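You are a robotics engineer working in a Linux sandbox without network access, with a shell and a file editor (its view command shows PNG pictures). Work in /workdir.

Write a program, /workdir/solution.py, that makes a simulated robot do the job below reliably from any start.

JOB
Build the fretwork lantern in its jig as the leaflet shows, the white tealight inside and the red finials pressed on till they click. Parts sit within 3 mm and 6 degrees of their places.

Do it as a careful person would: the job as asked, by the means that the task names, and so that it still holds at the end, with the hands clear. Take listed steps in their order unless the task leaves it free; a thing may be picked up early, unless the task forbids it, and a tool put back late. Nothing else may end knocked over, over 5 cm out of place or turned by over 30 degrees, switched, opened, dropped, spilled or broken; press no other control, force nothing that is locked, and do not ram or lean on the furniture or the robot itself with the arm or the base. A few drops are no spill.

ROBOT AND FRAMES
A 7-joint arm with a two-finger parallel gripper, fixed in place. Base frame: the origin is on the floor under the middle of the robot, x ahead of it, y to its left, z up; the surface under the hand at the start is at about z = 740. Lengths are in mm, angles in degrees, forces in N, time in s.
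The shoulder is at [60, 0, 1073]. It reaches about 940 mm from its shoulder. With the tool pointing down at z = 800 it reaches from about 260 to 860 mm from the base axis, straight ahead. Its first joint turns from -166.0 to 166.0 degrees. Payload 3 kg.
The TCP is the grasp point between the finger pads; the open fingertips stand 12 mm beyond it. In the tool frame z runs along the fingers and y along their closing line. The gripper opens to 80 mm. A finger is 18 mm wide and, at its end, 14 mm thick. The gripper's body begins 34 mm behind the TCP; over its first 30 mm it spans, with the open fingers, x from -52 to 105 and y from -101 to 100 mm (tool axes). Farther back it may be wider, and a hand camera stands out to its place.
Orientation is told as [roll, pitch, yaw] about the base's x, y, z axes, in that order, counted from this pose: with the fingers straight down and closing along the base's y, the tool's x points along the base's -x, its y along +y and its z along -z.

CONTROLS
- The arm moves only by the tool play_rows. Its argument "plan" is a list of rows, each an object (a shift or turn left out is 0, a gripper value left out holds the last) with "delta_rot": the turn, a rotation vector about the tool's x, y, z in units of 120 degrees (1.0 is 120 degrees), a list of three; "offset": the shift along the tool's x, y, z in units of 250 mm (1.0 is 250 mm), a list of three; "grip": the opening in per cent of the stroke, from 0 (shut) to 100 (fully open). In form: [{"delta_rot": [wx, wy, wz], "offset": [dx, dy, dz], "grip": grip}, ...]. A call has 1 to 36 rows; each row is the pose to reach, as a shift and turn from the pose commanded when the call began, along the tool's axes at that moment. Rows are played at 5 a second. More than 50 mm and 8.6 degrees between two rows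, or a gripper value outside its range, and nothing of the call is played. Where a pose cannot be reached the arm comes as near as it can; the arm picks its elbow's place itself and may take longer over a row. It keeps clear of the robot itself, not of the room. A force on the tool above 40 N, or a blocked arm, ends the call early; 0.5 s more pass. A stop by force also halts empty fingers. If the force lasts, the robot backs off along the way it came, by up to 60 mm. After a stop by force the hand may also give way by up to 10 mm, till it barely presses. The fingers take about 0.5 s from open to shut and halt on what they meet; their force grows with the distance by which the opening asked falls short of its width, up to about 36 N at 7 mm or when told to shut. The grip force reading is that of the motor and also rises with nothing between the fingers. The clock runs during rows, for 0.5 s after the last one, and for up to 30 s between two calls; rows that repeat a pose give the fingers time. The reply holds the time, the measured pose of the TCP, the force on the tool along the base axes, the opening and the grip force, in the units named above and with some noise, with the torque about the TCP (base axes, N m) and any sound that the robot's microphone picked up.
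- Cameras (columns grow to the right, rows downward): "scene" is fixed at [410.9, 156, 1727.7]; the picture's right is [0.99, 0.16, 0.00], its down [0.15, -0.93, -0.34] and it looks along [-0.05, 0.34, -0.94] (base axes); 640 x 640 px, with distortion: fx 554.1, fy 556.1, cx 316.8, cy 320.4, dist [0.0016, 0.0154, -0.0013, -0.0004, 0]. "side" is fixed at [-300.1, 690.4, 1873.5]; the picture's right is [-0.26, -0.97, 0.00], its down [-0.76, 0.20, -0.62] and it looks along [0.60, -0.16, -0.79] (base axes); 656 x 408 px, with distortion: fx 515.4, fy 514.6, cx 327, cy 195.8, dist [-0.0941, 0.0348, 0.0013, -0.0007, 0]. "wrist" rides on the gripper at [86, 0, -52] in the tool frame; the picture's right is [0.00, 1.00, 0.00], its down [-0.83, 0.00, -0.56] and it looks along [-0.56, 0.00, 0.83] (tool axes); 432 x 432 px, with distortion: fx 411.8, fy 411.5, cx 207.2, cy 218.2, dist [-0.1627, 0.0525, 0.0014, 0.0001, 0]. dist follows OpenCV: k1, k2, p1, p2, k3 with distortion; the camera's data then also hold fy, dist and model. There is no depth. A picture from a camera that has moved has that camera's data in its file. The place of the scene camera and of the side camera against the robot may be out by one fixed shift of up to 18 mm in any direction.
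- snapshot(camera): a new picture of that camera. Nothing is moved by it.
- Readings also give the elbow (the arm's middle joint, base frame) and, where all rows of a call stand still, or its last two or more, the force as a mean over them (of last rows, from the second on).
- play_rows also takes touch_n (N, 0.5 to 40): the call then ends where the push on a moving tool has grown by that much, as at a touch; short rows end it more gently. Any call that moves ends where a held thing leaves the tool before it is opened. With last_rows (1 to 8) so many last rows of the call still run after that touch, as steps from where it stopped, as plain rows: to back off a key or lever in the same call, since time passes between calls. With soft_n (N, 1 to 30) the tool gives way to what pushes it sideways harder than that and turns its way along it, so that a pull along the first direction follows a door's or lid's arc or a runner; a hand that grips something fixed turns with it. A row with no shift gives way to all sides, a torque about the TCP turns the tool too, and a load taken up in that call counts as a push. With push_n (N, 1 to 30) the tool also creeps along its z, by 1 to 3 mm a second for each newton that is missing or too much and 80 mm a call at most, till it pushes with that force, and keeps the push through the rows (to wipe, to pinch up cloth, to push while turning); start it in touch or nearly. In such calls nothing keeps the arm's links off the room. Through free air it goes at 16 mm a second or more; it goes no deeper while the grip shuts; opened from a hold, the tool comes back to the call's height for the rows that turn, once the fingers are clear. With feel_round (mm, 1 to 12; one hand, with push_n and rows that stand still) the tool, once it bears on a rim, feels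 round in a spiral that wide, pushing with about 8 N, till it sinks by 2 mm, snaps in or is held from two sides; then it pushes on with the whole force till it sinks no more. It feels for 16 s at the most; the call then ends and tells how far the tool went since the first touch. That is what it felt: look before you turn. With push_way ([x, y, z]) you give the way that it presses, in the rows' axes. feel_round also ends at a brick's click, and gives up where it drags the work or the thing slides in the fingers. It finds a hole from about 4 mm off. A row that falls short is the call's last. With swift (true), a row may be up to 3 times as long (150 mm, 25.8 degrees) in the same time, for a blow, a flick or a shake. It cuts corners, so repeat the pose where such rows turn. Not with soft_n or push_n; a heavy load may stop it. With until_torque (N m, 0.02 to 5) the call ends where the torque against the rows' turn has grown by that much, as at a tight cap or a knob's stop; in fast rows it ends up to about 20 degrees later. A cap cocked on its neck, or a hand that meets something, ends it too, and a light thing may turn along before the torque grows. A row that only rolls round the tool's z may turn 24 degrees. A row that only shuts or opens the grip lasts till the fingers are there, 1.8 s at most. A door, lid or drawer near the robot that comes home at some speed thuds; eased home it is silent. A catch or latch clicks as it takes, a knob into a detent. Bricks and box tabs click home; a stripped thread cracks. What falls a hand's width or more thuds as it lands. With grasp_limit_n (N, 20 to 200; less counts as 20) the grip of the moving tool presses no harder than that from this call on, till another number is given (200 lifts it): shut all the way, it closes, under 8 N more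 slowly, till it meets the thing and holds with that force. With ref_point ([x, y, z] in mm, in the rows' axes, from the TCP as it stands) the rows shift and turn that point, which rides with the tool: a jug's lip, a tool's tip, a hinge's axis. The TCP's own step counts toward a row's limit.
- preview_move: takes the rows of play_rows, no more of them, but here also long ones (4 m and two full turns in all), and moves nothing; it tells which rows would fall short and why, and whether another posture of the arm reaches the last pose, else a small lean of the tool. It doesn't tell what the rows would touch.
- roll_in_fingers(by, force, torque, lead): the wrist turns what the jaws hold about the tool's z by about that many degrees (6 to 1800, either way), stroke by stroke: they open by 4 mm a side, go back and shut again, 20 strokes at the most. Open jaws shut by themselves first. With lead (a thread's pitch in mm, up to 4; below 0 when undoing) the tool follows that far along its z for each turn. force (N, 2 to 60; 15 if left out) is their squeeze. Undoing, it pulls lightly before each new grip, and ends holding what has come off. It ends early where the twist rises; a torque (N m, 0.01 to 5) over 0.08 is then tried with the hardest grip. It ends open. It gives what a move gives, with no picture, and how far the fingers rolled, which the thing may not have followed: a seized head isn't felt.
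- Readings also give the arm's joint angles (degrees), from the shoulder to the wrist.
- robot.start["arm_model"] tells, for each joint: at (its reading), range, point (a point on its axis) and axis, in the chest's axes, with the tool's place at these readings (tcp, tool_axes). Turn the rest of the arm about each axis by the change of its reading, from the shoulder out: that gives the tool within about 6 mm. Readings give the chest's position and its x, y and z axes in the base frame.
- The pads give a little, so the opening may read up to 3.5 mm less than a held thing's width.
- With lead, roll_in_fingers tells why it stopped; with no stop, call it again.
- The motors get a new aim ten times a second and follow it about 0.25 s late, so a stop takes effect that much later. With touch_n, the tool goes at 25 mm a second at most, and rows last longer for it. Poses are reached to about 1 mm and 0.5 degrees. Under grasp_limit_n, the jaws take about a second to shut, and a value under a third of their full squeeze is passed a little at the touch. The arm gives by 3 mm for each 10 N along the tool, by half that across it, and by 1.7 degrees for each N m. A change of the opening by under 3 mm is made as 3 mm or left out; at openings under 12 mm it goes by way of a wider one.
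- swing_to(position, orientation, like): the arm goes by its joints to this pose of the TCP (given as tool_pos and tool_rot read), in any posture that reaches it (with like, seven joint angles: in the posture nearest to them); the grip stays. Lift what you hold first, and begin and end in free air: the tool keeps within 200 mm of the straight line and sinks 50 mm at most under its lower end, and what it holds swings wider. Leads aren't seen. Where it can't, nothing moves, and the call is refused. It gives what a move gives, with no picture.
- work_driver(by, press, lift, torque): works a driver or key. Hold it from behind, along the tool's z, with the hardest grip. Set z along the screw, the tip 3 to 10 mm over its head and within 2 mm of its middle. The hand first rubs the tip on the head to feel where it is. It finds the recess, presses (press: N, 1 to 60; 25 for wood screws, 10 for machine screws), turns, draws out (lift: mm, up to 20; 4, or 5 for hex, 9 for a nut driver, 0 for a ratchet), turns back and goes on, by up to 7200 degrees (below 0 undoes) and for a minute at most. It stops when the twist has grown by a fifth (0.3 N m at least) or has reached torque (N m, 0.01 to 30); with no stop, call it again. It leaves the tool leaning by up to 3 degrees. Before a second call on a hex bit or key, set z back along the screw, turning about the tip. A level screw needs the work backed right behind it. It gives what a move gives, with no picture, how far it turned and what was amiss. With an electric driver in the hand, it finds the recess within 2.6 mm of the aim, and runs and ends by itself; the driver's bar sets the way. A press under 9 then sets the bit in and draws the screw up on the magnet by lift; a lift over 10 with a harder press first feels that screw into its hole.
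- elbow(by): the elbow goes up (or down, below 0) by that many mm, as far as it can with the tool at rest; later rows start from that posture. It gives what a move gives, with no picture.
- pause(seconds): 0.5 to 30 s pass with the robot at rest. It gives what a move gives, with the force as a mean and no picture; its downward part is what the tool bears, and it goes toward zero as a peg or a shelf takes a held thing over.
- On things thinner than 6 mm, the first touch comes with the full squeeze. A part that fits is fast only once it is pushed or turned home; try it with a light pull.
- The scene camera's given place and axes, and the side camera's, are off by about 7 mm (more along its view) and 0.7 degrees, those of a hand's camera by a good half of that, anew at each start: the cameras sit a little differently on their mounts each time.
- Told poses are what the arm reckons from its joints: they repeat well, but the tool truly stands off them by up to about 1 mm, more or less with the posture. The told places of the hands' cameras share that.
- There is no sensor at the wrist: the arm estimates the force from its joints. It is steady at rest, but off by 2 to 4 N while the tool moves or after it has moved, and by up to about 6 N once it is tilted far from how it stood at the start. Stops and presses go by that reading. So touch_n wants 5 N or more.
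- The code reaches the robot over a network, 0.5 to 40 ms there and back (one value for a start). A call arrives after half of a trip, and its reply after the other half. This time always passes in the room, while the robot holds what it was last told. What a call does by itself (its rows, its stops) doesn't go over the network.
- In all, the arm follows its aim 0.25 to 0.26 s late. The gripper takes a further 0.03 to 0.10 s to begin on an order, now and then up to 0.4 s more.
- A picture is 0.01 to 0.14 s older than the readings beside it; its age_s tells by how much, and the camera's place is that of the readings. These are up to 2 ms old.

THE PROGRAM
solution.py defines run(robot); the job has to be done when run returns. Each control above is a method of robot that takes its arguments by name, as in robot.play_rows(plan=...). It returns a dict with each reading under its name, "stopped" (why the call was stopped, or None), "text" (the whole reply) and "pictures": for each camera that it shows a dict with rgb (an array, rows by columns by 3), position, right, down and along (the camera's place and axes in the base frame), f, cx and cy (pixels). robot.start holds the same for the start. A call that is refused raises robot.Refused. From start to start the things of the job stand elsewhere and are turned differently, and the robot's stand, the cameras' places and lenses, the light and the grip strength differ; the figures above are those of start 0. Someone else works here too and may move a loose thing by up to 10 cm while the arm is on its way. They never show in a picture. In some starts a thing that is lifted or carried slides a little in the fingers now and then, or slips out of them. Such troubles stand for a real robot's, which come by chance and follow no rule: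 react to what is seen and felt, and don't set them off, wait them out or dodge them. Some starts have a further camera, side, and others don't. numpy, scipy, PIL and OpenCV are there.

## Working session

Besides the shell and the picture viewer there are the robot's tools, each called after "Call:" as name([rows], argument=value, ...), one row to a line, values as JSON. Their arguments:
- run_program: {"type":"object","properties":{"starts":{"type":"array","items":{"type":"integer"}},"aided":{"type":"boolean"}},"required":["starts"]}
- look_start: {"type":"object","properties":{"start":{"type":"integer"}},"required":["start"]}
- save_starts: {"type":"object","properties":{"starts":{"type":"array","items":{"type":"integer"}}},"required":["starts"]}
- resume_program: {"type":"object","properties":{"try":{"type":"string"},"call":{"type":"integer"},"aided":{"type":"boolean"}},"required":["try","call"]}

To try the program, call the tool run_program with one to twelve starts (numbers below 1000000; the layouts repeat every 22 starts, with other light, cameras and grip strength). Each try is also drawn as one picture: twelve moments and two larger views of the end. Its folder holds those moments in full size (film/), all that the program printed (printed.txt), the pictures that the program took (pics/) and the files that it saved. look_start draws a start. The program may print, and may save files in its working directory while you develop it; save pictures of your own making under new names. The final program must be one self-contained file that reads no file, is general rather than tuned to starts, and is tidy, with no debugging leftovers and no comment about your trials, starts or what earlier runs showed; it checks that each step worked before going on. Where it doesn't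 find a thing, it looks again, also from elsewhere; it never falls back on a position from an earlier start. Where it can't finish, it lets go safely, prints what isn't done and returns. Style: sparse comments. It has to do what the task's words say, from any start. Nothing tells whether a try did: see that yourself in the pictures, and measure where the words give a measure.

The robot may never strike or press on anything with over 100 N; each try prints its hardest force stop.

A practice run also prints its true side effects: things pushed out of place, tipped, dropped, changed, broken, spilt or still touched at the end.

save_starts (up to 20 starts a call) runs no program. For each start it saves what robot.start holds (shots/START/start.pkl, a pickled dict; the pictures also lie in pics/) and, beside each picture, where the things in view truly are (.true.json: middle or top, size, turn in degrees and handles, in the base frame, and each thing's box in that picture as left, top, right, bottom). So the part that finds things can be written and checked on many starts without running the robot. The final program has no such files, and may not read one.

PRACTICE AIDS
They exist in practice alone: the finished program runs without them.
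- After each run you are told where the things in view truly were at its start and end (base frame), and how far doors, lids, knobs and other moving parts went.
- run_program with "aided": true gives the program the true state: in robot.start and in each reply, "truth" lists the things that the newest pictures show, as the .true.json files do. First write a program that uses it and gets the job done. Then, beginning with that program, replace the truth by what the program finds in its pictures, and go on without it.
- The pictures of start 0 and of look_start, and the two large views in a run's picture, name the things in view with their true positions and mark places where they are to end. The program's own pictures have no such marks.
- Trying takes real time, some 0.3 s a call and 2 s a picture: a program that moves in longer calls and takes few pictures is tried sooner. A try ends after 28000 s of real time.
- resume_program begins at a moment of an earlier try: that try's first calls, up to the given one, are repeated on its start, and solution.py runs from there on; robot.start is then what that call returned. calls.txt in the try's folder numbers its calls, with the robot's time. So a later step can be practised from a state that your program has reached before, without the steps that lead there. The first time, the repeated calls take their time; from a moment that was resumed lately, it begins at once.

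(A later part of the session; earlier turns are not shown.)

```bash
cd /workdir && cat src/60_bench.py src/70_hand.py
```

```text
# ---------------------------------------------------------------- the things on the table

class Part:
    """A part's pose, how far it may be from there, whether it lies any old way, and whether it is built in."""

    def __init__(self, shape, pose, slack, astray=False):
        self.shape, self.pose, self.slack, self.astray, self.built = shape, pose, slack, astray, False

    @property
    def middle(self):
        return self.pose(self.shape.middle)

    def same_as(self, other):
        return (self.shape is other.shape and np.linalg.norm(self.middle - other.middle) < 3
                and self.pose.R[:, 2] @ other.pose.R[:, 2] > np.cos(np.radians(4)))

    def boxes(self):
        return [box.placed(self.pose, self.slack) for box in self.shape.boxes]


def resting(shape, spot, spread=0):
    """Poses in which the shape may rest at a spot of the table."""
    if shape is FINIAL:
        return [spot @ Pose(R=Rz(yaw)) @ LYING for yaw in range(0, 360, 15)] + [spot]
    return [spot @ Pose(R=Rz(yaw)) for yaw in (range(-spread, spread + 1, 2) if shape is ROOF else [0])]


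def support(views, shape, p, R):
    """For each pose, how well the views' evidence bears out the shape's colours."""
    total = STEADY.get(shape, 0) * (R[:, 2, 2] - 1)
    for colour, dabs in shape.dabs.items():
        points = p[:, None] + dabs @ R.transpose(0, 2, 1)
        for view in views:
            uv = view.project(points)
            total += np.where(view.sees(uv) & view.unblocked(points, uv), view.nearest(uv, view.evidence[colour]), -0.1).sum(1)
    return total


def hunches(views, shape, site, rng, count=8000):
    """Random poses that put a point of the shape on the ray of a pixel of its colour that nothing known accounts for."""
    p, R = [np.zeros((0, 3))], [np.zeros((0, 3, 3))]
    for view in views:
        for colour, dabs in shape.dabs.items():
            pixels = np.argwhere(view.evidence[colour] > 0.8)[:, ::-1]
            pixels = pixels[np.linalg.norm(view.on_level(pixels, site.p[2]) - site.p, axis=1) < 520] if len(pixels) else pixels
            if len(pixels):
                tumble = 0.12 if shape in STEADY else 1
                R.append(Rotation.from_quat(rng.normal(size=(count, 4)) * (tumble, tumble, 1, 1)).as_matrix())
                points = view.on_level(rng.choice(pixels, count), site.p[2] + 200 * rng.random(count) ** 2)
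                p.append(points - (R[-1] @ rng.choice(dabs, count)[..., None])[..., 0])
    return np.vstack(p), np.vstack(R)


def track_down(views, shape, site, guesses):
    """The pose, of any kind, in which the views show a part that the bench does not know; first the share of its edges that agree."""
    rng = np.random.default_rng(len(views))
    p, R = hunches(views, shape, site, rng)
    score = support(views, shape, p, R)
    for scale in np.geomspace(1, 0.05, 24):
        keep = np.argsort(-score)[:int(300 * scale)]
        p, R, score = p[keep], R[keep], score[keep]
        for _ in range(12 if len(p) else 0):
            flip = 90 * np.eye(3)[rng.integers(3, size=len(p))] * rng.choice([0, 0, 0, 0, 0, 1, -1, 2], (len(p), 1))
            size = scale * rng.random((len(p), 1))
            new_R = R @ turn(flip) @ turn(20 * size * rng.normal(size=p.shape))
            new_p = p + (R - new_R) @ shape.middle + 14 * size * rng.normal(size=p.shape)
            new_score = support(views, shape, new_p, new_R)
            up = new_score > score
            p[up], R[up], score[up] = new_p[up], new_R[up], new_score[up]
    close = [view for view in views if view.hand]
    starts = [Pose(p[i], R[i] @ Rz(roll)) for i in np.argsort(-score)[:3] if score[i] > 0 for roll in ((0, 30, 60) if shape is POST else [0])]
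    if starts and shape is FINIAL:
        starts = resting(FINIAL, Pose(starts[0](shape.middle) - 10 * Z))[::3]
    fits = [refine(close, shape, pose, Pose(pose(shape.middle)), (5, 5, 5, 6, 6, 6), (6, 4, 2.5, 1.5)) for pose in starts + guesses]
    note("tracked", None, -np.sort(-score)[:3], np.array([share for share, _ in fits]))
    return best(fits + [(0, None)])


def patches(view, mask, level):
    """Oblongs round the mask's patches, taken to lie at that level: middle and turn, and the two sides."""
    for contour in cv2.findContours(mask.astype(np.uint8), cv2.RETR_EXTERNAL, cv2.CHAIN_APPROX_NONE)[0]:
        middle, sides, yaw = cv2.minAreaRect(view.on_level(contour[:, 0], level)[:, :2].astype(np.float32))
        yield Pose([*middle, level], Rz(yaw)), np.array(sides)


class Bench:
    """Where the jig, the parts and the things to keep clear of are."""

    def __init__(self, site, eye, leaflet):
        self.site, self.base, self.eye, self.leaflet = site, site, eye, leaflet
        self.parts, self.others = [], []

    @classmethod
    def seen_in(cls, view):
        """From a picture of the scene camera; None if it does not show the jig, the racks and the leaflet."""
        site, match = find_site(view, view.on_level(view.centre, TABLE)[0], 300, range(0, 360, 4))
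        share, site = refine([view], SITE, site, site, (15, 15, 15, 0.7, 0.7, 3), (8, 5, 3, 2, 1.5))
        eye, site = site.inv() @ view.pose, Pose(site.p, Rz(site.yaw)).at_height(TABLE)
        view.pose = site @ eye
        middle = site @ Pose([200, 0, 0])
        agreed, leaflet = locate(view, LEAFLET, [middle.turned(middle, yaw) for yaw in range(-12, 13, 2)], middle, 200, ON_TABLE)
        note("bench", None, match, share, agreed)
        return cls(site, eye, site.inv() @ leaflet) if match > 0.6 and min(share, agreed) > 0.4 else None

    @property
    def table(self):
        return self.site.p[2]

    def stock(self):
        self.parts = [Part(shape, self.site @ place, 1.0)
                      for shape, places in ((POST, POST_PLACES), (PANEL, PANEL_PLACES)) for place in places]

    def waiting(self, shape):
        return [part for part in self.parts if part.shape is shape and not part.built]

    def count(self, shape):
        return sum(part.shape is shape and part.built for part in self.parts)

    def fixtures(self):
        return [box.placed(self.site) for box in JIG + RACKS] + [box.placed(self.site @ self.leaflet, 4) for box in LEAFLET_STAND]

    def obstacles(self, without=None):
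        return self.fixtures() + self.others + [box for part in self.parts if part is not without for box in part.boxes()]

    def weigh(self, view, shape):
        """Notes in the view, for each colour of the shape, where it is news (1), accounted for (0) or absent (-1)."""
        view.block(self.obstacles() + [table_top(self.table)])
        masks = colours(view)
        for colour in shape.dabs:
            boxes = self.others + [LEAFLET.boxes[0].placed(self.site @ self.leaflet, 4)] + [JIG[2].placed(self.site)] * (colour == "dark")
            known = np.zeros_like(view.hidden)
            for part in self.parts:
                dabs = part.shape.dabs.get(colour, ())
                boxes += [Box(dabs.min(0) - 4, dabs.max(0) + 4, part.pose)] if len(dabs) else []
            for box in boxes:
                view.cover(box.corners(), known)
            seen = np.clip(2.5 * cv2.GaussianBlur(masks[colour].astype(np.float32), (0, 0), 1.5) - 0.3, 0, 1)
            view.evidence[colour] = seen * (known == 0) + seen - 1
        return view

    def missing(self):
        return [shape for shape, count in KIT.items() for _ in range(count - sum(part.shape is shape for part in self.parts))]

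    def survey(self, view, tidy=True):
        """Finds the loose parts afresh in a picture from the scene camera; on a tidy bench, also the things that lie about."""
        view.pose = self.site @ self.eye
        known = [part for part in self.parts if part.shape in (TEALIGHT, ROOF, FINIAL) and not (part.built or part.astray)]
        self.parts = [part for part in self.parts if part not in known]
        masks = self.search(view, known)
        if tidy:
            rest = cv2.morphologyEx(((masks["wood"] | masks["red"]) & (view.hidden == 0)).astype(np.uint8), cv2.MORPH_OPEN, np.ones((5, 5)))
            self.others = [Box([*-sides / 2 - 2, -20], [*sides / 2 + 2, 5], spot) for spot, sides in patches(view, rest, self.table + 20)]
        view.hidden[:] = 0

    def search(self, view, known=()):
        """Adds the loose parts that the picture shows, and hides in it all that is accounted for."""
        view.cover((self.site @ self.leaflet)(LEAFLET.boxes[0].corners(6)))
        for box in [box.placed(self.site) for box in JIG + RACKS] + [box for part in self.parts for box in part.boxes()]:
            view.cover(box.corners(), grow=1)
        masks = colours(view)
        for shape, colour, height, least, most in ((TEALIGHT, "white", 17, 20, 50), (ROOF, "wood", 10, 105, 155), (FINIAL, "red", 10, 6, 34)):
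            spots = [spot.at_height(self.table) for spot, sides in patches(view, masks[colour], self.table + height)
                     if least < sides.min() and sides.max() < most and spot.gap(self.site)[0] < 600]
            for spot in sorted(spots, key=lambda spot: spot.gap(self.site)[0]):
                share, pose = locate(view, shape, resting(shape, spot, 4), spot, 5, ON_TABLE)
                part = Part(shape, pose, 3.0)
                if share > 0.5 and shape in self.missing():
                    same = [old for old in known if old.shape is shape and np.linalg.norm(old.middle - part.middle) < 6]
                    self.parts.append(same[0] if same else part)
                    view.cover(pose(np.vstack(shape.pieces)), grow=3)
        return masks


# ---------------------------------------------------------------- finding the way

class Mover:
    """Takes the hand from place to place, clear of what the bench knows."""

    def __init__(self, robot):
        self.arm, self.bench = Arm(robot), None
        self.held, self.hold = None, None
        scene = View(robot.start["pictures"]["scene"])
        self.bearing = heading(scene.on_level(scene.centre, TABLE)[0])

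    def judge(self, poses, width, obstacles):
        """Postures for the poses, and what each costs: more in a tight spot, infinite where it can't be taken."""
        (p, R), table = as_arrays(poses), table_top(self.bench.table)
        tips = clearance(fingers(p, R, width), obstacles)
        body = clearance(carried(BODY, p, R), obstacles + [table])
        q, cost = np.zeros((len(p), 7)), np.full(len(p), np.inf)
        free = np.flatnonzero((tips > 0.8) & (body > 2.5))
        if len(free):
            q[free], spare = self.arm.chain.inverse([poses[i] for i in free])
            wrist = clearance(links(self.arm.chain, q[free]), obstacles + [table])
            tight = sum(weight * np.clip(want - got, 0, None) for weight, want, got in (
                (0.4, 25, spare), (1.5, 5, tips[free]), (0.7, 14, body[free]), (0.3, 30, wrist)))
            cost[free] = np.where((spare > 4) & (wrist > 5), tight + 0.05 * np.abs(q[free, 2]), np.inf)
        return q, cost

    def way_is_clear(self, path, obstacles):
        p, R = self.arm.chain.forward(path)[:2]
        boxes = BODY + ([box.placed(self.hold) for box in self.held.shape.boxes] if self.held else [])
        return all(clearance(moving, obstacles).min() > 20
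                   for moving in (carried(boxes, p, R), fingers(p, R, self.arm.width), links(self.arm.chain, path)))

    def route(self, goal, like):
        """The lowest clear way by the joints: the poses over both ends, and the postures from one to the other."""
        arm = self.arm
        obstacles = [table_top()] + (self.bench.obstacles(self.held) if self.bench else [])
        ends, postures = [arm.pose, goal], np.array([arm.q, like])
        for level in min(arm.pose.p[2], goal.p[2]) + np.arange(0, 330, 20):
            raised = [pose.at_height(max(level, pose.p[2])) for pose in ends]
            q, spare = arm.chain.inverse(raised, postures)
            for i in np.flatnonzero(spare > -0.5):
                ends[i], postures[i] = raised[i], q[i]
            # Where the hand can rise no further, the shoulder lifts the whole arm.
            tops = postures.copy()
            tops[:, 1] -= [np.degrees(max(level - end.p[2], 0) / np.hypot(*end.p[:2])) for end in ends]
            if self.way_is_clear(np.linspace(*tops, 60), obstacles):
                return ends, [postures[0], *np.linspace(*tops, 2 + int(np.abs(tops[1] - tops[0])[:6].max() // 70)), postures[1]]

    def travel(self, goal, like=None, detour=True):
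        """Straight up, across and straight down."""
        arm = self.arm
        like = arm.chain.inverse([goal])[0][0] if like is None else like
        route = self.route(goal, like)
        if not route:
            if not detour:
                raise Mishap("there is no clear way")
            self.travel(Pose(Rz(self.bearing) @ vec(480, 0, TABLE + 300), tool(self.bearing)), detour=False)
            return self.travel(goal, like, detour=False)
        (first, last), postures = route
        clear = first.p[2] <= arm.pose.p[2] or arm.move(first)
        for before, q in zip(postures, postures[1:]):
            clear = clear and (np.allclose(q, before) or arm.swing(q))
        if not (clear and arm.move(last, goal)):
            raise Mishap(arm.stopped)

    def go_to_best(self, poses, costs, width):
        q, cost = self.judge(poses, width, self.bench.obstacles(self.held))
        cost = cost + costs + 0.01 * np.abs(q - self.arm.q).sum(1)
        if np.isfinite(cost.min()):
            self.travel(poses[cost.argmin()], q[cost.argmin()])
        return np.isfinite(cost.min())

    def view_of(self, point, distance, pitches=(34, 20, 0, -20), yaws=range(0, 360, 30)):
        """Looks at the point, if it can be done, at the first of the pitches that comes easily."""
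        camera = (MOUNT @ Pose([0, 0, distance])).inv()
        poses = [Pose(point, tool(self.bench.site.yaw + yaw, pitch) @ MOUNT.R) @ camera for pitch in pitches for yaw in yaws]
        if self.go_to_best(poses, 3.0 * np.repeat(range(len(pitches)), len(yaws)), self.arm.width):
            return self.arm.look()

    def stand_aside(self, side=1):
        bearing = self.bearing + 52 * side
        if not self.bench:
            self.arm.move(self.arm.pose.at_height(max(self.arm.pose.p[2], TABLE + 320)))
        self.travel(Pose(Rz(bearing) @ vec(530, 0, TABLE + 320), tool(bearing)))

    def calibrate(self):
        """Finds the jig, the camera's mount and the joints' zero errors from views of the jig and the fingers."""
        arm, bench, views = self.arm, self.bench, []
        for yaw, pitch, distance, opening in ((0, 20, 340, 60), (0, -10, 240, 50), (-90, 0, 240, 10), (-60, 40, 220, 40),
                                              (30, 35, 220, 20), (90, 0, 240, 30), (120, 40, 220, 60), (180, 10, 250, 14),
                                              (170, 45, 220, 45)):
            arm.grip(opening)
            view = self.view_of(bench.site([0, 0, 15]), distance, [pitch], [yaw - 20, yaw, yaw + 20])
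            if view:
                view.hidden[:] = 0
                share, view.site = locate(view, BASE_IN_JIG, [bench.site], bench.site, 14 if views else 45, (30, 30, 8, 0.5, 0.5, 3))
                if share > 0.4:
                    views.append(view)
                    bench.site = Pose(view.site.p, Rz(view.site.yaw)).at_height(TABLE)
        if len(views) < 5:
            raise Trouble("the hand's camera does not find the jig")
        arm.mount, arm.joint_error, bench.site, bench.base = adjust(views, bench.site)
        arm.read(arm.reply)
        arm.aim = arm.pose


def pad_edges(width):
    """The edges of the dark pads in the tool's frame."""
    return sum(line([9, s * (width / 2 + 9.45), -2], [9, s * (width / 2 + 9.4), 8.5], s * Y, LIGHTER, 1.0)
               + line([9, s * (width / 2 + 3), 9.5], [9, s * (width / 2 + 7.5), 9.5], Z, LIGHTER, 1.0) for s in (1, -1))


def adjust(views, site):
    """The mount, joint errors, jig and base that explain all views best."""
    spread = np.r_[[5] * 3, [0.5] * 3, [0.15] * 6, 20, 20, 3, 3, 1, 1, 1]

    def model(x):
        jig = site.nudged([*x[12:15], 0, 0, x[15]])
        return MOUNT.nudged(x[:6]), np.r_[0, x[6:12]], jig, jig.nudged([*x[16:18], 0, 0, 0, x[18]])

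    def frames(x):
        mount, error, jig, base = model(x)
        hands = [Arm.corrected(view.told, view.joints, error) for view in views]
        return [(hand @ mount, (jig, base, hand)) for hand in hands]

    def misses(x):
        return np.concatenate([((view.project(places[k](at), camera) - found) * n).sum(1)
                               for view, (camera, places), marks in zip(views, frames(x), traced) for k, at, found, n in marks])

    x = np.zeros(len(spread))
    for stage, reach in enumerate((2.5, 6, 3, 1.5)):
        traced = []
        for view, (camera, places) in zip(views, frames(x)):
            if stage:
                view.pose = camera
            traced.append([])
            for k, edges in enumerate((SCREWS, BASE_MARKS, pad_edges(view.width))[:3 if stage else 2]):
                found, n, ok, _ = trace(view, edges.placed(places[k] if stage else view.site), reach if k == 2 else min(reach, 2.5))
                traced[-1].append((k, edges.at[ok], found[ok], n[ok]))
        x = least_squares(lambda x: np.r_[soften(misses(x), 4 if stage == 0 else reach / 4), 1.5 * x / spread], x, method="lm").x
    return model(x)
```

```bash
cd /workdir && sed -n 1,270p src/80_job.py
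```

```text
# ---------------------------------------------------------------- grasps

class Grasp:
    """A pose of the tool, the opening to come with, the width to expect, and a cost.

    With the tool aside of the part, one finger sweeps the part in. It is let go by the drop above its place.
    """

    def __init__(self, centred, width, play, cost, aside=0, drop=0):
        self.centred, self.pose, self.drop = centred, centred + aside * centred.R[:, 1], drop
        self.width, self.opening, self.cost = width, width + 2 * (play + abs(aside)), cost
        self.up = unit(Z - centred.R[2, 1] * centred.R[:, 1])


def over(point, yaw, pitch, floor, roll=0, reach=0):
    """The tool straight over the point, its fingers, which reach so far to each side, just touching the floor's height."""
    R = tool(yaw, pitch, roll)
    return Pose([point[0], point[1], floor + np.abs(R[2]) @ (9, reach, 12)], R)


def grasps(part):
    pose, middle = part.pose, part.middle
    if part.shape is TEALIGHT:
        return [Grasp(over(middle, yaw, pitch, pose.p[2] + 6.5), 38, 6, 0.3 * abs(pitch), drop=2)
                for yaw in range(0, 360, 10) for pitch in (0, 15, 28, 38, 47, -15, -26)]
    if part.shape is POST and pose.R[2, 2] < 0.9:
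        return [Grasp(over(pose([0, 0, 85]), heading(pose.R[:, 2]), pitch, middle[2] - 8.5), 20, 5, 45 - pitch) for pitch in (45, 40)]
    if part.shape is POST:
        return [Grasp(over(pose.p, pose.yaw + yaw, 0, pose.p[2] + POST_HEIGHT - 18), 20, 5, 0) for yaw in (0, 90, 180, 270)]
    if part.shape is PANEL:
        return [Grasp(over(pose([x, 0, 0]), pose.yaw + yaw, pitch, pose.p[2] + 78), 4, 7, 0.2 * abs(x) + 0.5 * abs(pitch), drop=0.4 * abs(pitch))
                for yaw in (0, 180) for x in (0, 12, -12, 24, -24) for pitch in (0, 8, -8, 16, 24, 32)]
    if part.shape is ROOF:
        return [Grasp(over(middle, pose.yaw + yaw, pitch, pose.p[2] + ROOF_THICK + 2.5), 46.5, 5,
                      0.5 * abs(pitch) + 0.2 * abs(wrap(yaw - 45, 90))) for yaw in range(0, 360, 15) for pitch in (0, 15, -15, 28)]
    if pose.R[2, 2] > 0.9:
        return [Grasp(over(pose.p, yaw, pitch, pose.p[2] + 1.3), 19.5, 4, 0.1 * abs(pitch + 25), drop=2)
                for yaw in range(0, 360, 20) for pitch in (-25, 0, 20)]
    return [Grasp(over(pose([0, 0, 11]), heading(pose.R[:, 2]), pitch, middle[2] - 8.5), 19.5, 5, 0.2 * abs(pitch - 40), drop=6)
            for pitch in (40, 45, 32, 25)]


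def loose_grasps(part):
    """Any way to take a finial that is good enough to lay it down elsewhere."""
    axis, floor = heading(part.pose.R[:, 2]), part.middle[2] - 8.5
    if part.pose.R[2, 2] > 0.9:
        return grasps(part)
    found = []
    for yaw in range(0, 360, 10):
        skew = abs(wrap(yaw, 180))
        width, centre = np.interp(skew, (0, 30, 45, 90), (19.5, 24, 25.5, 25)), np.interp(skew, (0, 90), (9, 12.5))
        cost = np.interp(skew, (0, 15, 45, 75, 90), (0, 4, 25, 16, 8))
        for pitch in (0, 12, 24, 34, 44, -12, -22):
            for roll, rise, aside in ((0, 0, 0), (0, 3.5, 0), (7, 0, 0), (-7, 0, 0), (0, 1, 12), (0, 1, -12)):
                pose = over(part.pose([0, 0, centre]), axis + yaw, pitch, floor + rise, roll, width / 2 + 17)
                found.append(Grasp(pose, width, 3, cost + 0.15 * abs(pitch) + abs(roll) + rise + 0.7 * abs(aside), aside))
    return found


def any_grasps(part, table):
    """Ways to take a part however it lies."""
    round_about = [Rz(yaw) @ X for yaw in range(0, 180, 15)]
    points, ways_across, width, most_lean = {
        TEALIGHT: ([8.5 * Z], round_about, 38, 180),
        POST: (np.outer((94, 85, 60, 35, 10), Z), (X, Y), 20, 180),
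        PANEL: (mirrored((8, 90), (30, 90), (32, 70), (32, 50), (32, 30), (30, 10), (8, 10)), [Y], 4, 180),
        ROOF: ([25 * Z], round_about, 46.5, 12),
        FINIAL: ([10 * Z], round_about, 19.5, 180)}[part.shape]
    found = []
    for across in np.vstack([ways_across, np.negative(ways_across)]) @ part.pose.R.T:
        roll, down = np.degrees(np.arcsin(abs(across[2]))), unit(across[2] * across - Z)
        for pitch in np.arange(-45, 46, 11.25) if roll < 35 else ():
            R = np.c_[np.cross(across, down), across, down] @ turn(pitch * Y)
            if -R[:, 2] @ part.pose.R[:, 2] >= np.cos(np.radians(most_lean)) - 1e-6:
                found += [Grasp(Pose(point - rise * down, R), width, play, 0.1 * (abs(pitch) + roll + i) + 0.6 * rise + 6 - play)
                          for i, point in enumerate(part.pose(points)) for rise in (0, 3.5, 7) for play in (6, 3)]
    if not found:
        return []
    p, R = as_arrays([grasp.pose for grasp in found])
    free = np.minimum(clearance(carried(BODY, p, R), part.boxes()) - 2, clearance(fingers(p, R, [g.opening for g in found]), [table_top(table)]))
    return [grasp for grasp, gap in zip(found, free) if gap > 0.8]


def telltales(shape, eye):
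    """The edges by which a tealight or a finial shows how it sits in the fingers."""
    if shape is TEALIGHT:
        return circle([0, 0, 17], 19.1, DARKER, 96) + circle([0, 0, 17], 18.5, LIGHTER, 48)
    outline, rim = silhouette(shape.pieces, eye, shape.change, 1.0), circle([0, 0, 0], 9.5, ANY, 48)
    return outline + rim[rim.facing(eye) > 0.2] + circle([0, 0, 0], 4, (1, 0, 0)) if eye[2] < 0 else outline


def slip(view, shape, hold):
    """How far a held part has slid along the fingers, and whether it has tipped between them."""
    slides = np.arange(-15, 50) / 3
    shifts = (slides[:, None, None] * Z + np.outer((-0.4, 0, 0.4), Y)).reshape(-1, 3) @ view.hand.R.T
    scores = []
    for tilt in (0, -20, -14, 14, 20) if shape is FINIAL else (0,):
        pose = view.hand @ Pose(R=turn(tilt * Y)) @ hold
        edges = telltales(shape, pose.inv()(view.pose.p)).placed(pose)
        scores.append(len(edges) * response(view, edges, shifts, 1.2).reshape(-1, 3).max(1))
    upright = scores[0]
    slid = upright.max() > 1.2 * upright[np.abs(slides) < 1.2].max()
    note("slip", None, slides[upright.argmax()], upright.max(), upright[np.abs(slides) < 1.2].max(), np.max(scores, 1))
    return slides[upright.argmax()] * slid, np.max(scores) > 1.25 * upright.max()


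# ---------------------------------------------------------------- taking and placing

HOVER, EMPTY = 35.0, 1.0


class Handler(Mover):
    """Takes parts up, puts them into their places, and makes sure of each."""

    def __init__(self, robot):
        super().__init__(robot)
        self.busy, self.grasp, self.gripped, self.source = None, None, None, None

    def spot(self, part, view):
        """Takes the part's pose afresh from a close view."""
        shape, spot = part.shape, Pose(part.middle).at_height(self.bench.table)
        kinds, reach, spread, least = [[part.pose]], 12, ON_TABLE, 0.55
        if part.astray:
            view.block(self.bench.obstacles(part))
            reach, spread, least = 2, (1, 1, 1, 0.5, 0.5, 0.5), 0.25
        elif shape is FINIAL:
            kinds = [resting(FINIAL, spot), [spot @ Pose(R=Rz(yaw)) @ ON_SHOULDER for yaw in range(0, 360, 15)]]
        elif shape is TEALIGHT:
            spread = (*ON_TABLE[:5], 0.01)
        elif shape is ROOF or part.pose.R[2, 2] < 0.9:
            kinds = [[part.pose.turned(spot, yaw) for yaw in (-3, 0, 3)]]
        else:
            reach, spread, least = 3, (*ON_TABLE[:5], 3), 0.3
        share, pose = best(locate(view, shape, guesses, Pose(part.middle), reach, spread) for guesses in kinds)
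        note("spot", part, share, pose)
        if share < least:
            raise Mishap(f"the {shape.name} is not where it was")
        part.pose, part.slack = pose, 0.5

    def rank(self, options, obstacles):
        """The easiest few of the grasps that can be made, each with its cost and posture."""
        options, ranked = sorted(options, key=lambda grasp: grasp.cost), []
        for i in range(0, len(options), 200):
            batch = options[i:i + 200]
            if len(ranked) == 10 and ranked[-1][0] < batch[0].cost + 5:
                break
            q, cost = self.judge([grasp.pose for grasp in batch], [grasp.opening for grasp in batch], obstacles)
            cost += [grasp.cost for grasp in batch] + 0.01 * np.abs(q - self.arm.q).sum(1)
            ranked = sorted(ranked + [item for item in zip(cost, batch, q) if np.isfinite(item[0])], key=lambda item: item[0])[:10]
        return ranked

    def choose(self, part, options, goals):
        """The easiest grasp that also serves for one of the goals. Gives it with its posture, the goal, and that posture."""
        obstacles = self.bench.obstacles(part)
        pairs = [(*item, goal) for item in self.rank(options, obstacles) for goal in goals]
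        if pairs:
            cost, grasp, q, goal = zip(*pairs)
            q_goal, total = self.judge([place @ part.pose.inv() @ way.centred + way.drop * Z for way, place in zip(grasp, goal)],
                                       [way.width + 10 for way in grasp], obstacles)
            total += cost + 0.015 * np.abs(q_goal - q).sum(1)
            i = total.argmin()
            if np.isfinite(total[i]):
                return grasp[i], q[i], goal[i], q_goal[i]

    def pick(self, part, ways, goals):
        """Takes the part up. Gives the goal that suits the grasp and its posture, or None if there is no way."""
        arm, looked = self.arm, False
        for _ in range(5):
            plan = self.choose(part, ways(part), goals)
            if not plan:
                return None
            grasp, q, goal, q_goal = plan
            above, self.busy = grasp.pose + grasp.up * (140 if part.shape is ROOF else 65), part
            if looked and np.all(np.less(arm.pose.gap(above), (20, 20))):
                break
            self.travel(above, q)
            arm.grip(max(grasp.opening, 44) if part.shape is FINIAL else grasp.opening)
            self.spot(part, arm.look())
            looked = True
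        else:
            raise Mishap(f"the {part.shape.name} does not stay put")
        arm.move(above, grip=grasp.opening, rest=1)
        if not arm.move(grasp.pose, step=5, touch_n=7):
            raise Mishap(f"the fingers met something beside the {part.shape.name}")
        arm.settle(grasp.pose)
        self.hold = grasp.centred.inv() @ part.pose + grasp.pose.inv()(arm.pose.p) * vec(-1, 0, -1)
        width = arm.grip(0, 20 if part.shape is TEALIGHT else 200)
        note("grip", part, width, grasp)
        if not -(7 if part.shape is FINIAL else 3.5) < width - grasp.width < 3:
            raise Mishap(f"the {part.shape.name} is not between the fingers")
        self.held, self.grasp, self.gripped, self.source = part, grasp, width, arm.q
        note("look", part)
        arm.move(grasp.pose + 40 * Z, step=15)
        note("look", part)
        self.feel_hold()
        return goal, q_goal

    def feel_hold(self):
        if self.arm.width < 0.5 * self.gripped:
            raise Mishap(f"the {self.held.shape.name} slipped in the fingers")

    def check_hold(self):
        """Makes sure that the part is still held, and allows for a slide where a picture can show it."""
        shape = self.held.shape
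        self.feel_hold()
        if shape in (TEALIGHT, FINIAL):
            view = self.arm.look()
            view.hidden[:] = 0
            slide, tipped = slip(view, shape, self.hold)
            if tipped:
                raise Mishap(f"the {shape.name} sits askew in the fingers")
            self.hold += slide * Z
            note("hold", self.held, slide, self.hold)

    def lower(self, goal, depth, tip):
        """Feels the held part down into the tool's goal, which it enters by the depth. Gives how far short it stops."""
        arm, entry = self.arm, goal + (depth + 3) * Z
        if arm.move(entry, step=5, touch_n=7):
            arm.settle(entry, tip)
            steps = ((max(depth - 7, 4), 2), (4, 5), (-1.5, 2))
            all(arm.move(goal + height * Z, step=step, touch_n=7) for height, step in (steps if depth > 13 else steps[2:]))
        note("lowered", self.held, arm.pose.p - goal.p)
        return arm.pose.p[2] - goal.p[2]

    def insert(self, goal, depth, foot):
        """Puts the held part into its place, trying round it if need be. Gives how far short of it the tool stops."""
        arm, depth, early = self.arm, depth - self.grasp.drop, 0
        fingers_way, ahead = arm.pose.R[:, 2], unit(np.cross(arm.pose.R[:, 1], Z))
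        for yaw, aside in ((0, 0), (0, 0), (0, 1.8), (180, 1.8), (90, 1.8), (270, 1.8)):
            self.check_hold()
            aim = goal @ self.hold.inv() + self.grasp.drop * Z + aside * Rz(yaw) @ ahead
            aim += early * (fingers_way / fingers_way[2] - Z)
            arm.move(aim.at_height(arm.aim.p[2]))
            short = self.lower(aim, depth, self.hold([0, 0, foot]))
            self.feel_hold()
            if short < min(depth - 3.3, 16):
                return short
            if self.held.shape not in (TEALIGHT, FINIAL):
                # A touch above where the place begins tells how far the part has slid.
                early = max(early, short - depth)
            arm.move(aim + (max(depth, short) + 15) * Z, step=15)
        raise Mishap(f"the {self.held.shape.name} does not go in")

    def release(self, play=5):
        arm, self.held = self.arm, None
        arm.grip(min(arm.width + 2 * play, 80))
        arm.move(arm.pose + 65 * Z, step=20)

    def set_down(self, place, like, height):
        """Takes the held part over the place, feels it down from that height, and lets go."""
        part, aim = self.held, place @ self.hold.inv()
        self.travel(aim + height * Z, like)
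        self.arm.settle(aim + height * Z)
        self.arm.move(aim + 0.3 * Z, step=4, touch_n=7)
        if self.arm.width < EMPTY:
            raise Mishap(f"the {part.shape.name} slipped out of the fingers")
        self.release(3)
        part.pose, part.slack = place, 1.0 if part.shape in (POST, PANEL) else 3.0

    def let_go(self):
        """Frees the hand; what it still holds goes back where it came from."""
        note("let go", self.held)
        if self.held and self.arm.width > EMPTY:
            self.set_down(self.held.pose, self.source, 40)
        else:
            self.release()

    def press(self, part, forces):
```

```bash
cd /workdir && sed -n 270,520p src/80_job.py
```

```text
    def press(self, part, forces):
        """Presses the part home with the shut fingertips. Gives how far it then stands proud."""
        arm, seated = self.arm, part.pose(part.shape.top) + 12 * Z
        arm.grip(0)
        if not self.go_to_best([Pose(seated + 18 * Z, tool(self.bench.site.yaw + yaw)) for yaw in range(0, 360, 45)], 0, 0):
            raise Trouble(f"the {part.shape.name} cannot be pressed")
        above = arm.aim
        for force in forces:
            arm.move(above + -36 * Z, step=1, touch_n=force)
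            proud, clicked = arm.pose.p[2] - seated[2], arm.reply.get("heard")
            note("press", part, clicked, arm.pose.p - seated)
            arm.move(above)
            if proud < (2.5 if clicked or part.shape is not FINIAL else 1):
                break
        arm.move(above + 47 * Z)
        return proud

    def in_place(self, part):
        """Whether the hand's camera sees the part where it belongs."""
        shape = PEG if part.shape is POST else part.shape
        share, pose = locate(self.arm.look(), shape, [part.pose], Pose(part.pose(shape.middle)), 1, (1, 1, 3, 0.01, 0.01, 0.01))
        note("check", part, share, pose, pose.p - part.pose.p)
        return share > 0.35 and np.linalg.norm((pose.p - part.pose.p)[:2]) < 3

    def put_in(self, part, ways, goals, depth):
        """Takes the part to one of the goals, which it enters by the depth. Gives how far short it stopped; None if there is no way."""
        plan = self.pick(part, ways, goals)
        if not plan:
            return None
        goal, q = plan
        self.travel(goal @ self.hold.inv() + (depth + HOVER) * Z, q)
        note("look", part)
        short = self.insert(goal, depth, -depth if part.shape is POST else 0)
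        note("look", part)
        self.release()
        part.pose, part.astray = goal, False
        return short

    def build_in(self, part, goals, depth):
        """Puts the part in, presses it home and checks it. False if there is no way to take it."""
        short = self.put_in(part, grasps, goals, depth)
        if short is None:
            return False
        if part.shape is FINIAL or short > 2.5:
            short = self.press(part, (19, 26, 33) if part.shape is FINIAL else (8, 14))
        part.built = abs(short) <= 2.5 and self.in_place(part)
        if not part.built:
            part.astray = True
            raise Mishap(f"the {part.shape.name} does not sit in its place")
        return True


# ---------------------------------------------------------------- the job

class Builder(Handler):

    def survey(self, side=1, tidy=True):
        self.stand_aside(side)
        view = self.arm.overview()
        self.bench.survey(view, tidy)
        return view

    def begin(self):
        for side in (1, -1):
            self.stand_aside(side)
            view = self.arm.overview()
            self.bench = Bench.seen_in(view)
            if self.bench:
                break
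        else:
            raise Mishap("the jig is not to be seen")
        self.bench.stock()
        self.bench.survey(view)
        self.calibrate()
        self.bench.stock()
        self.survey()

    def find(self, shape):
        """The loose parts of that kind. If none is known, it looks again, and then from close by."""
        bench = self.bench
        for side in (1, -1):
            if not bench.waiting(shape):
                self.survey(side)
        for x, y in ((0, 0), (60, 220), (0, 440), (-220, 330), (-220, 110), (-220, -110), (-220, -330), (0, -440), (60, -220), (240, -330)):
            if not bench.waiting(shape):
                view = self.view_of(bench.site([x, y, 0]), 380)
                if view:
                    bench.search(view)
        if not bench.waiting(shape):
            raise Trouble(f"a {shape.name} is nowhere to be seen")
        return bench.waiting(shape)

    def places(self, offset, yaws):
        return [self.bench.base @ Pose(offset, Rz(yaw)) for yaw in yaws]

    def build_one(self, parts, *place):
        """Builds in the first of the parts that can be taken, making room among the finials where none can."""
        for _ in range(4):
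            if any(self.build_in(part, *place) for part in parts):
                return
            near = [finial for finial in self.bench.waiting(FINIAL)
                    if any(np.linalg.norm(finial.middle - part.middle) < 130 for part in parts)]
            if not any(self.lay_aside(finial) for finial in near):
                break
        raise Mishap(f"no {parts[0].shape.name} can be reached")

    def ways_to_take(self, part):
        return any_grasps(part, self.bench.table) if part.astray else loose_grasps(part) if part.shape is FINIAL else grasps(part)

    def lay_aside(self, part):
        """Moves a part to a free spot where it can be taken the right way. False if there is no way."""
        bench, shape = self.bench, part.shape
        obstacles = bench.obstacles(part) + [LANTERN.placed(bench.base)]
        poses = [bench.site @ Pose([x, y, 0], Rz(yaw)) @ AT_REST[shape]
                 for x in (-140, -175, -210, -245) for y in range(-240, 241, 40) for yaw in range(0, 360, 45)]
        laid = [Part(shape, pose, 0) for pose, gap in zip(poses, clearance(carried(shape.boxes, *as_arrays(poses)), obstacles)) if gap > 28]
        if not laid:
            return False
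        cost = self.judge([grasps(option)[0].pose for option in laid], 45, obstacles)[1]
        cost += 0.02 * np.array([np.linalg.norm(option.middle - part.middle) for option in laid])
        plan = self.pick(part, self.ways_to_take, [laid[i].pose for i in np.argsort(cost)[:16] if np.isfinite(cost[i])])
        if plan:
            self.set_down(*plan, 25)
            part.astray = False
        return bool(plan)

    def put_in_rack(self, part):
        """Stands a post or a panel in a free place of its rack. False if there is no way."""
        bench = self.bench
        places, yaws, depth = (POST_PLACES, (0, 90, 180, 270), TENON) if part.shape is POST else (PANEL_PLACES, (0, 180), SLOT_DEPTH)
        poses = [bench.site @ place @ Pose(R=Rz(yaw)) for place in places for yaw in yaws]
        room = clearance(carried(part.shape.boxes, *as_arrays(poses)), [box for other in bench.parts if other is not part for box in other.boxes()])
        return self.put_in(part, self.ways_to_take, [pose for pose, gap in zip(poses, room) if gap > 5], depth) is not None

    def put_right(self, part):
        """Brings a part that has gone astray into a pose from which it can be built in."""
        if part.shape is POST:
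            done = self.put_in_rack(part) or self.lay_aside(part) and self.put_in_rack(part)
        else:
            done = self.put_in_rack(part) if part.shape is PANEL else self.lay_aside(part)
        if not done:
            raise Mishap(f"the {part.shape.name} lies where it cannot be taken")

    def look_for(self, shape, near, overview):
        """Looks from all sides for a part that the bench does not know. Gives its pose, or None."""
        bench, arm = self.bench, self.arm
        views, pose = [bench.weigh(overview, shape)], None
        near = vec(*near[:2], bench.table + 40)
        for distance, yaws in ((390, (0, 120, 240)), (290, (45, 135, 225, 315))):
            for yaw in yaws:
                view = self.view_of(near, distance, (5, 20, -10), (yaw, yaw - 25, yaw + 25))
                views += [bench.weigh(view, shape)] if view else []
            share, pose = track_down(views, shape, bench.site, [pose] if pose else [])
            note("looked for", None, shape.name, share, pose and bench.site.inv()(pose(shape.middle)), pose and (bench.site.R.T @ pose.R)[:, 2])
            if not pose:
                return None
            near = pose(shape.middle)
        # Of the poses that look alike, the one that is nearest to lying at rest.
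        alike = [pose @ Pose(R=Rz(yaw)) for yaw in range(0, 360, {POST: 90, ROOF: 90, PANEL: 180}.get(shape, 5))]
        return min(alike, key=lambda pose: pose.R[2, 0]) if share > 0.55 else None

    def recover(self):
        """Frees the hand, finds what has got away, and puts it right."""
        self.let_go()
        bench, near, part = self.bench, self.arm.pose.p, self.busy
        if not bench:
            return
        self.arm.move(self.arm.pose.at_height(max(near[2], bench.table + 200)))
        overview = self.survey(tidy=False)
        if part in bench.parts and not part.built:
            bench.parts.remove(part)
        for shape in bench.missing():
            pose = self.look_for(shape, near, overview)
            if pose:
                found = Part(shape, pose, 1.0, astray=True)
                bench.parts.append(part if part and part.same_as(found) else found)
        for stray in [part for part in bench.parts if part.astray]:
            self.put_right(stray)

    def free_finials(self):
        """Takes away the finials that the finished lantern would shut in."""
        bench = self.bench
        for part in bench.waiting(FINIAL):
            later = bench.fixtures() + bench.others + [LANTERN.placed(bench.base)]
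            if not any(cost < 25 for cost, *_ in self.rank(loose_grasps(part), later)):
                note("shut in", part, bench.site.inv()(part.middle))
                self.lay_aside(part)

    def read_grooves(self, post):
        """Turns the post's pose so that its grooves face +x and +y."""
        view = self.view_of(post.pose([0, 0, POST_HEIGHT]), 160, [34])
        post.pose = locate(view, PEG, [post.pose], post.pose + POST_HEIGHT * Z, 4, (5, 5, 0.01, 0.01, 0.01, 0.01))[1]
        spots = [[(Rz(yaw) @ vec(x, y, POST_HEIGHT)) for x in (7, 8.5) for y in ys] for ys in ((-2, 0, 2), (6, 7, 8)) for yaw in (0, 90, 180, 270)]
        rgb = np.log(view.sample(view.project(post.pose(spots))) + 4)
        odd = np.abs((rgb[:4] - np.median(rgb[4:], axis=(0, 1))) @ np.array([[3, -3, 0], [0.3, 0.3, 0]]).T).sum(2).mean(1)
        note("grooves", post, odd)
        post.pose = post.pose @ Pose(R=Rz(90 * (odd + np.roll(odd, -1)).argmax()))

    def set_tealight(self):
        self.build_one(self.find(TEALIGHT), self.places([0, 0, RECESS], range(0, 360, 30)), BASE_TOP - RECESS)

    def set_posts(self):
        for post in self.bench.waiting(POST):
            self.read_grooves(post)
        for k in (1, 0, 2, 3)[self.bench.count(POST):]:
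            i, j = CORNERS[k]
            self.free_finials()
            self.build_one(self.find(POST)[::-1], self.places([i * SPAN, j * SPAN, BASE_TOP], [90 * k]), TENON)

    def set_panels(self):
        for yaw in (-90, 0, 180, 90)[self.bench.count(PANEL):]:
            self.build_one(self.find(PANEL)[::-1], self.places(Rz(yaw) @ vec(SPAN, 0, BASE_TOP), [yaw + 90, yaw - 90]), POST_HEIGHT)

    def set_roof(self):
        self.survey()
        self.build_one(self.find(ROOF), self.places([0, 0, BASE_TOP + POST_HEIGHT], (0, 90, 180, 270)), PEG_TOP - POST_HEIGHT)

    def set_finials(self):
        self.survey()
        for i, j in CORNERS[self.bench.count(FINIAL):]:
            self.build_one(self.find(FINIAL), self.places([i * SPAN, j * SPAN, BASE_TOP + POST_HEIGHT + ROOF_THICK], range(0, 360, 15)), 12)

    def persist(self, step):
        """Does the step; after a mishap it frees the hand, looks afresh and takes it up again."""
        for attempt in range(8):
            try:
                if attempt:
                    self.recover()
                return step()
            except Mishap as mishap:
                note("MISHAP", None, str(mishap))
                note("look", self.held)
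                last = mishap
        raise Trouble(last)


def run(robot):
    builder = Builder(robot)
    steps = [("finding the jig", builder.begin), ("the tealight", builder.set_tealight), ("the posts", builder.set_posts),
             ("the panels", builder.set_panels), ("the roof", builder.set_roof), ("the finials", builder.set_finials)]
    try:
        while steps:
            builder.persist(steps[0][1])
            steps.pop(0)
    except (Trouble, robot.Refused) as trouble:
        print(f"Stopped: {trouble}. Not done: {', '.join(name for name, _ in steps)}.")
    for finish in (builder.let_go, builder.stand_aside):
        with contextlib.suppress(Trouble, robot.Refused):
            finish()
```

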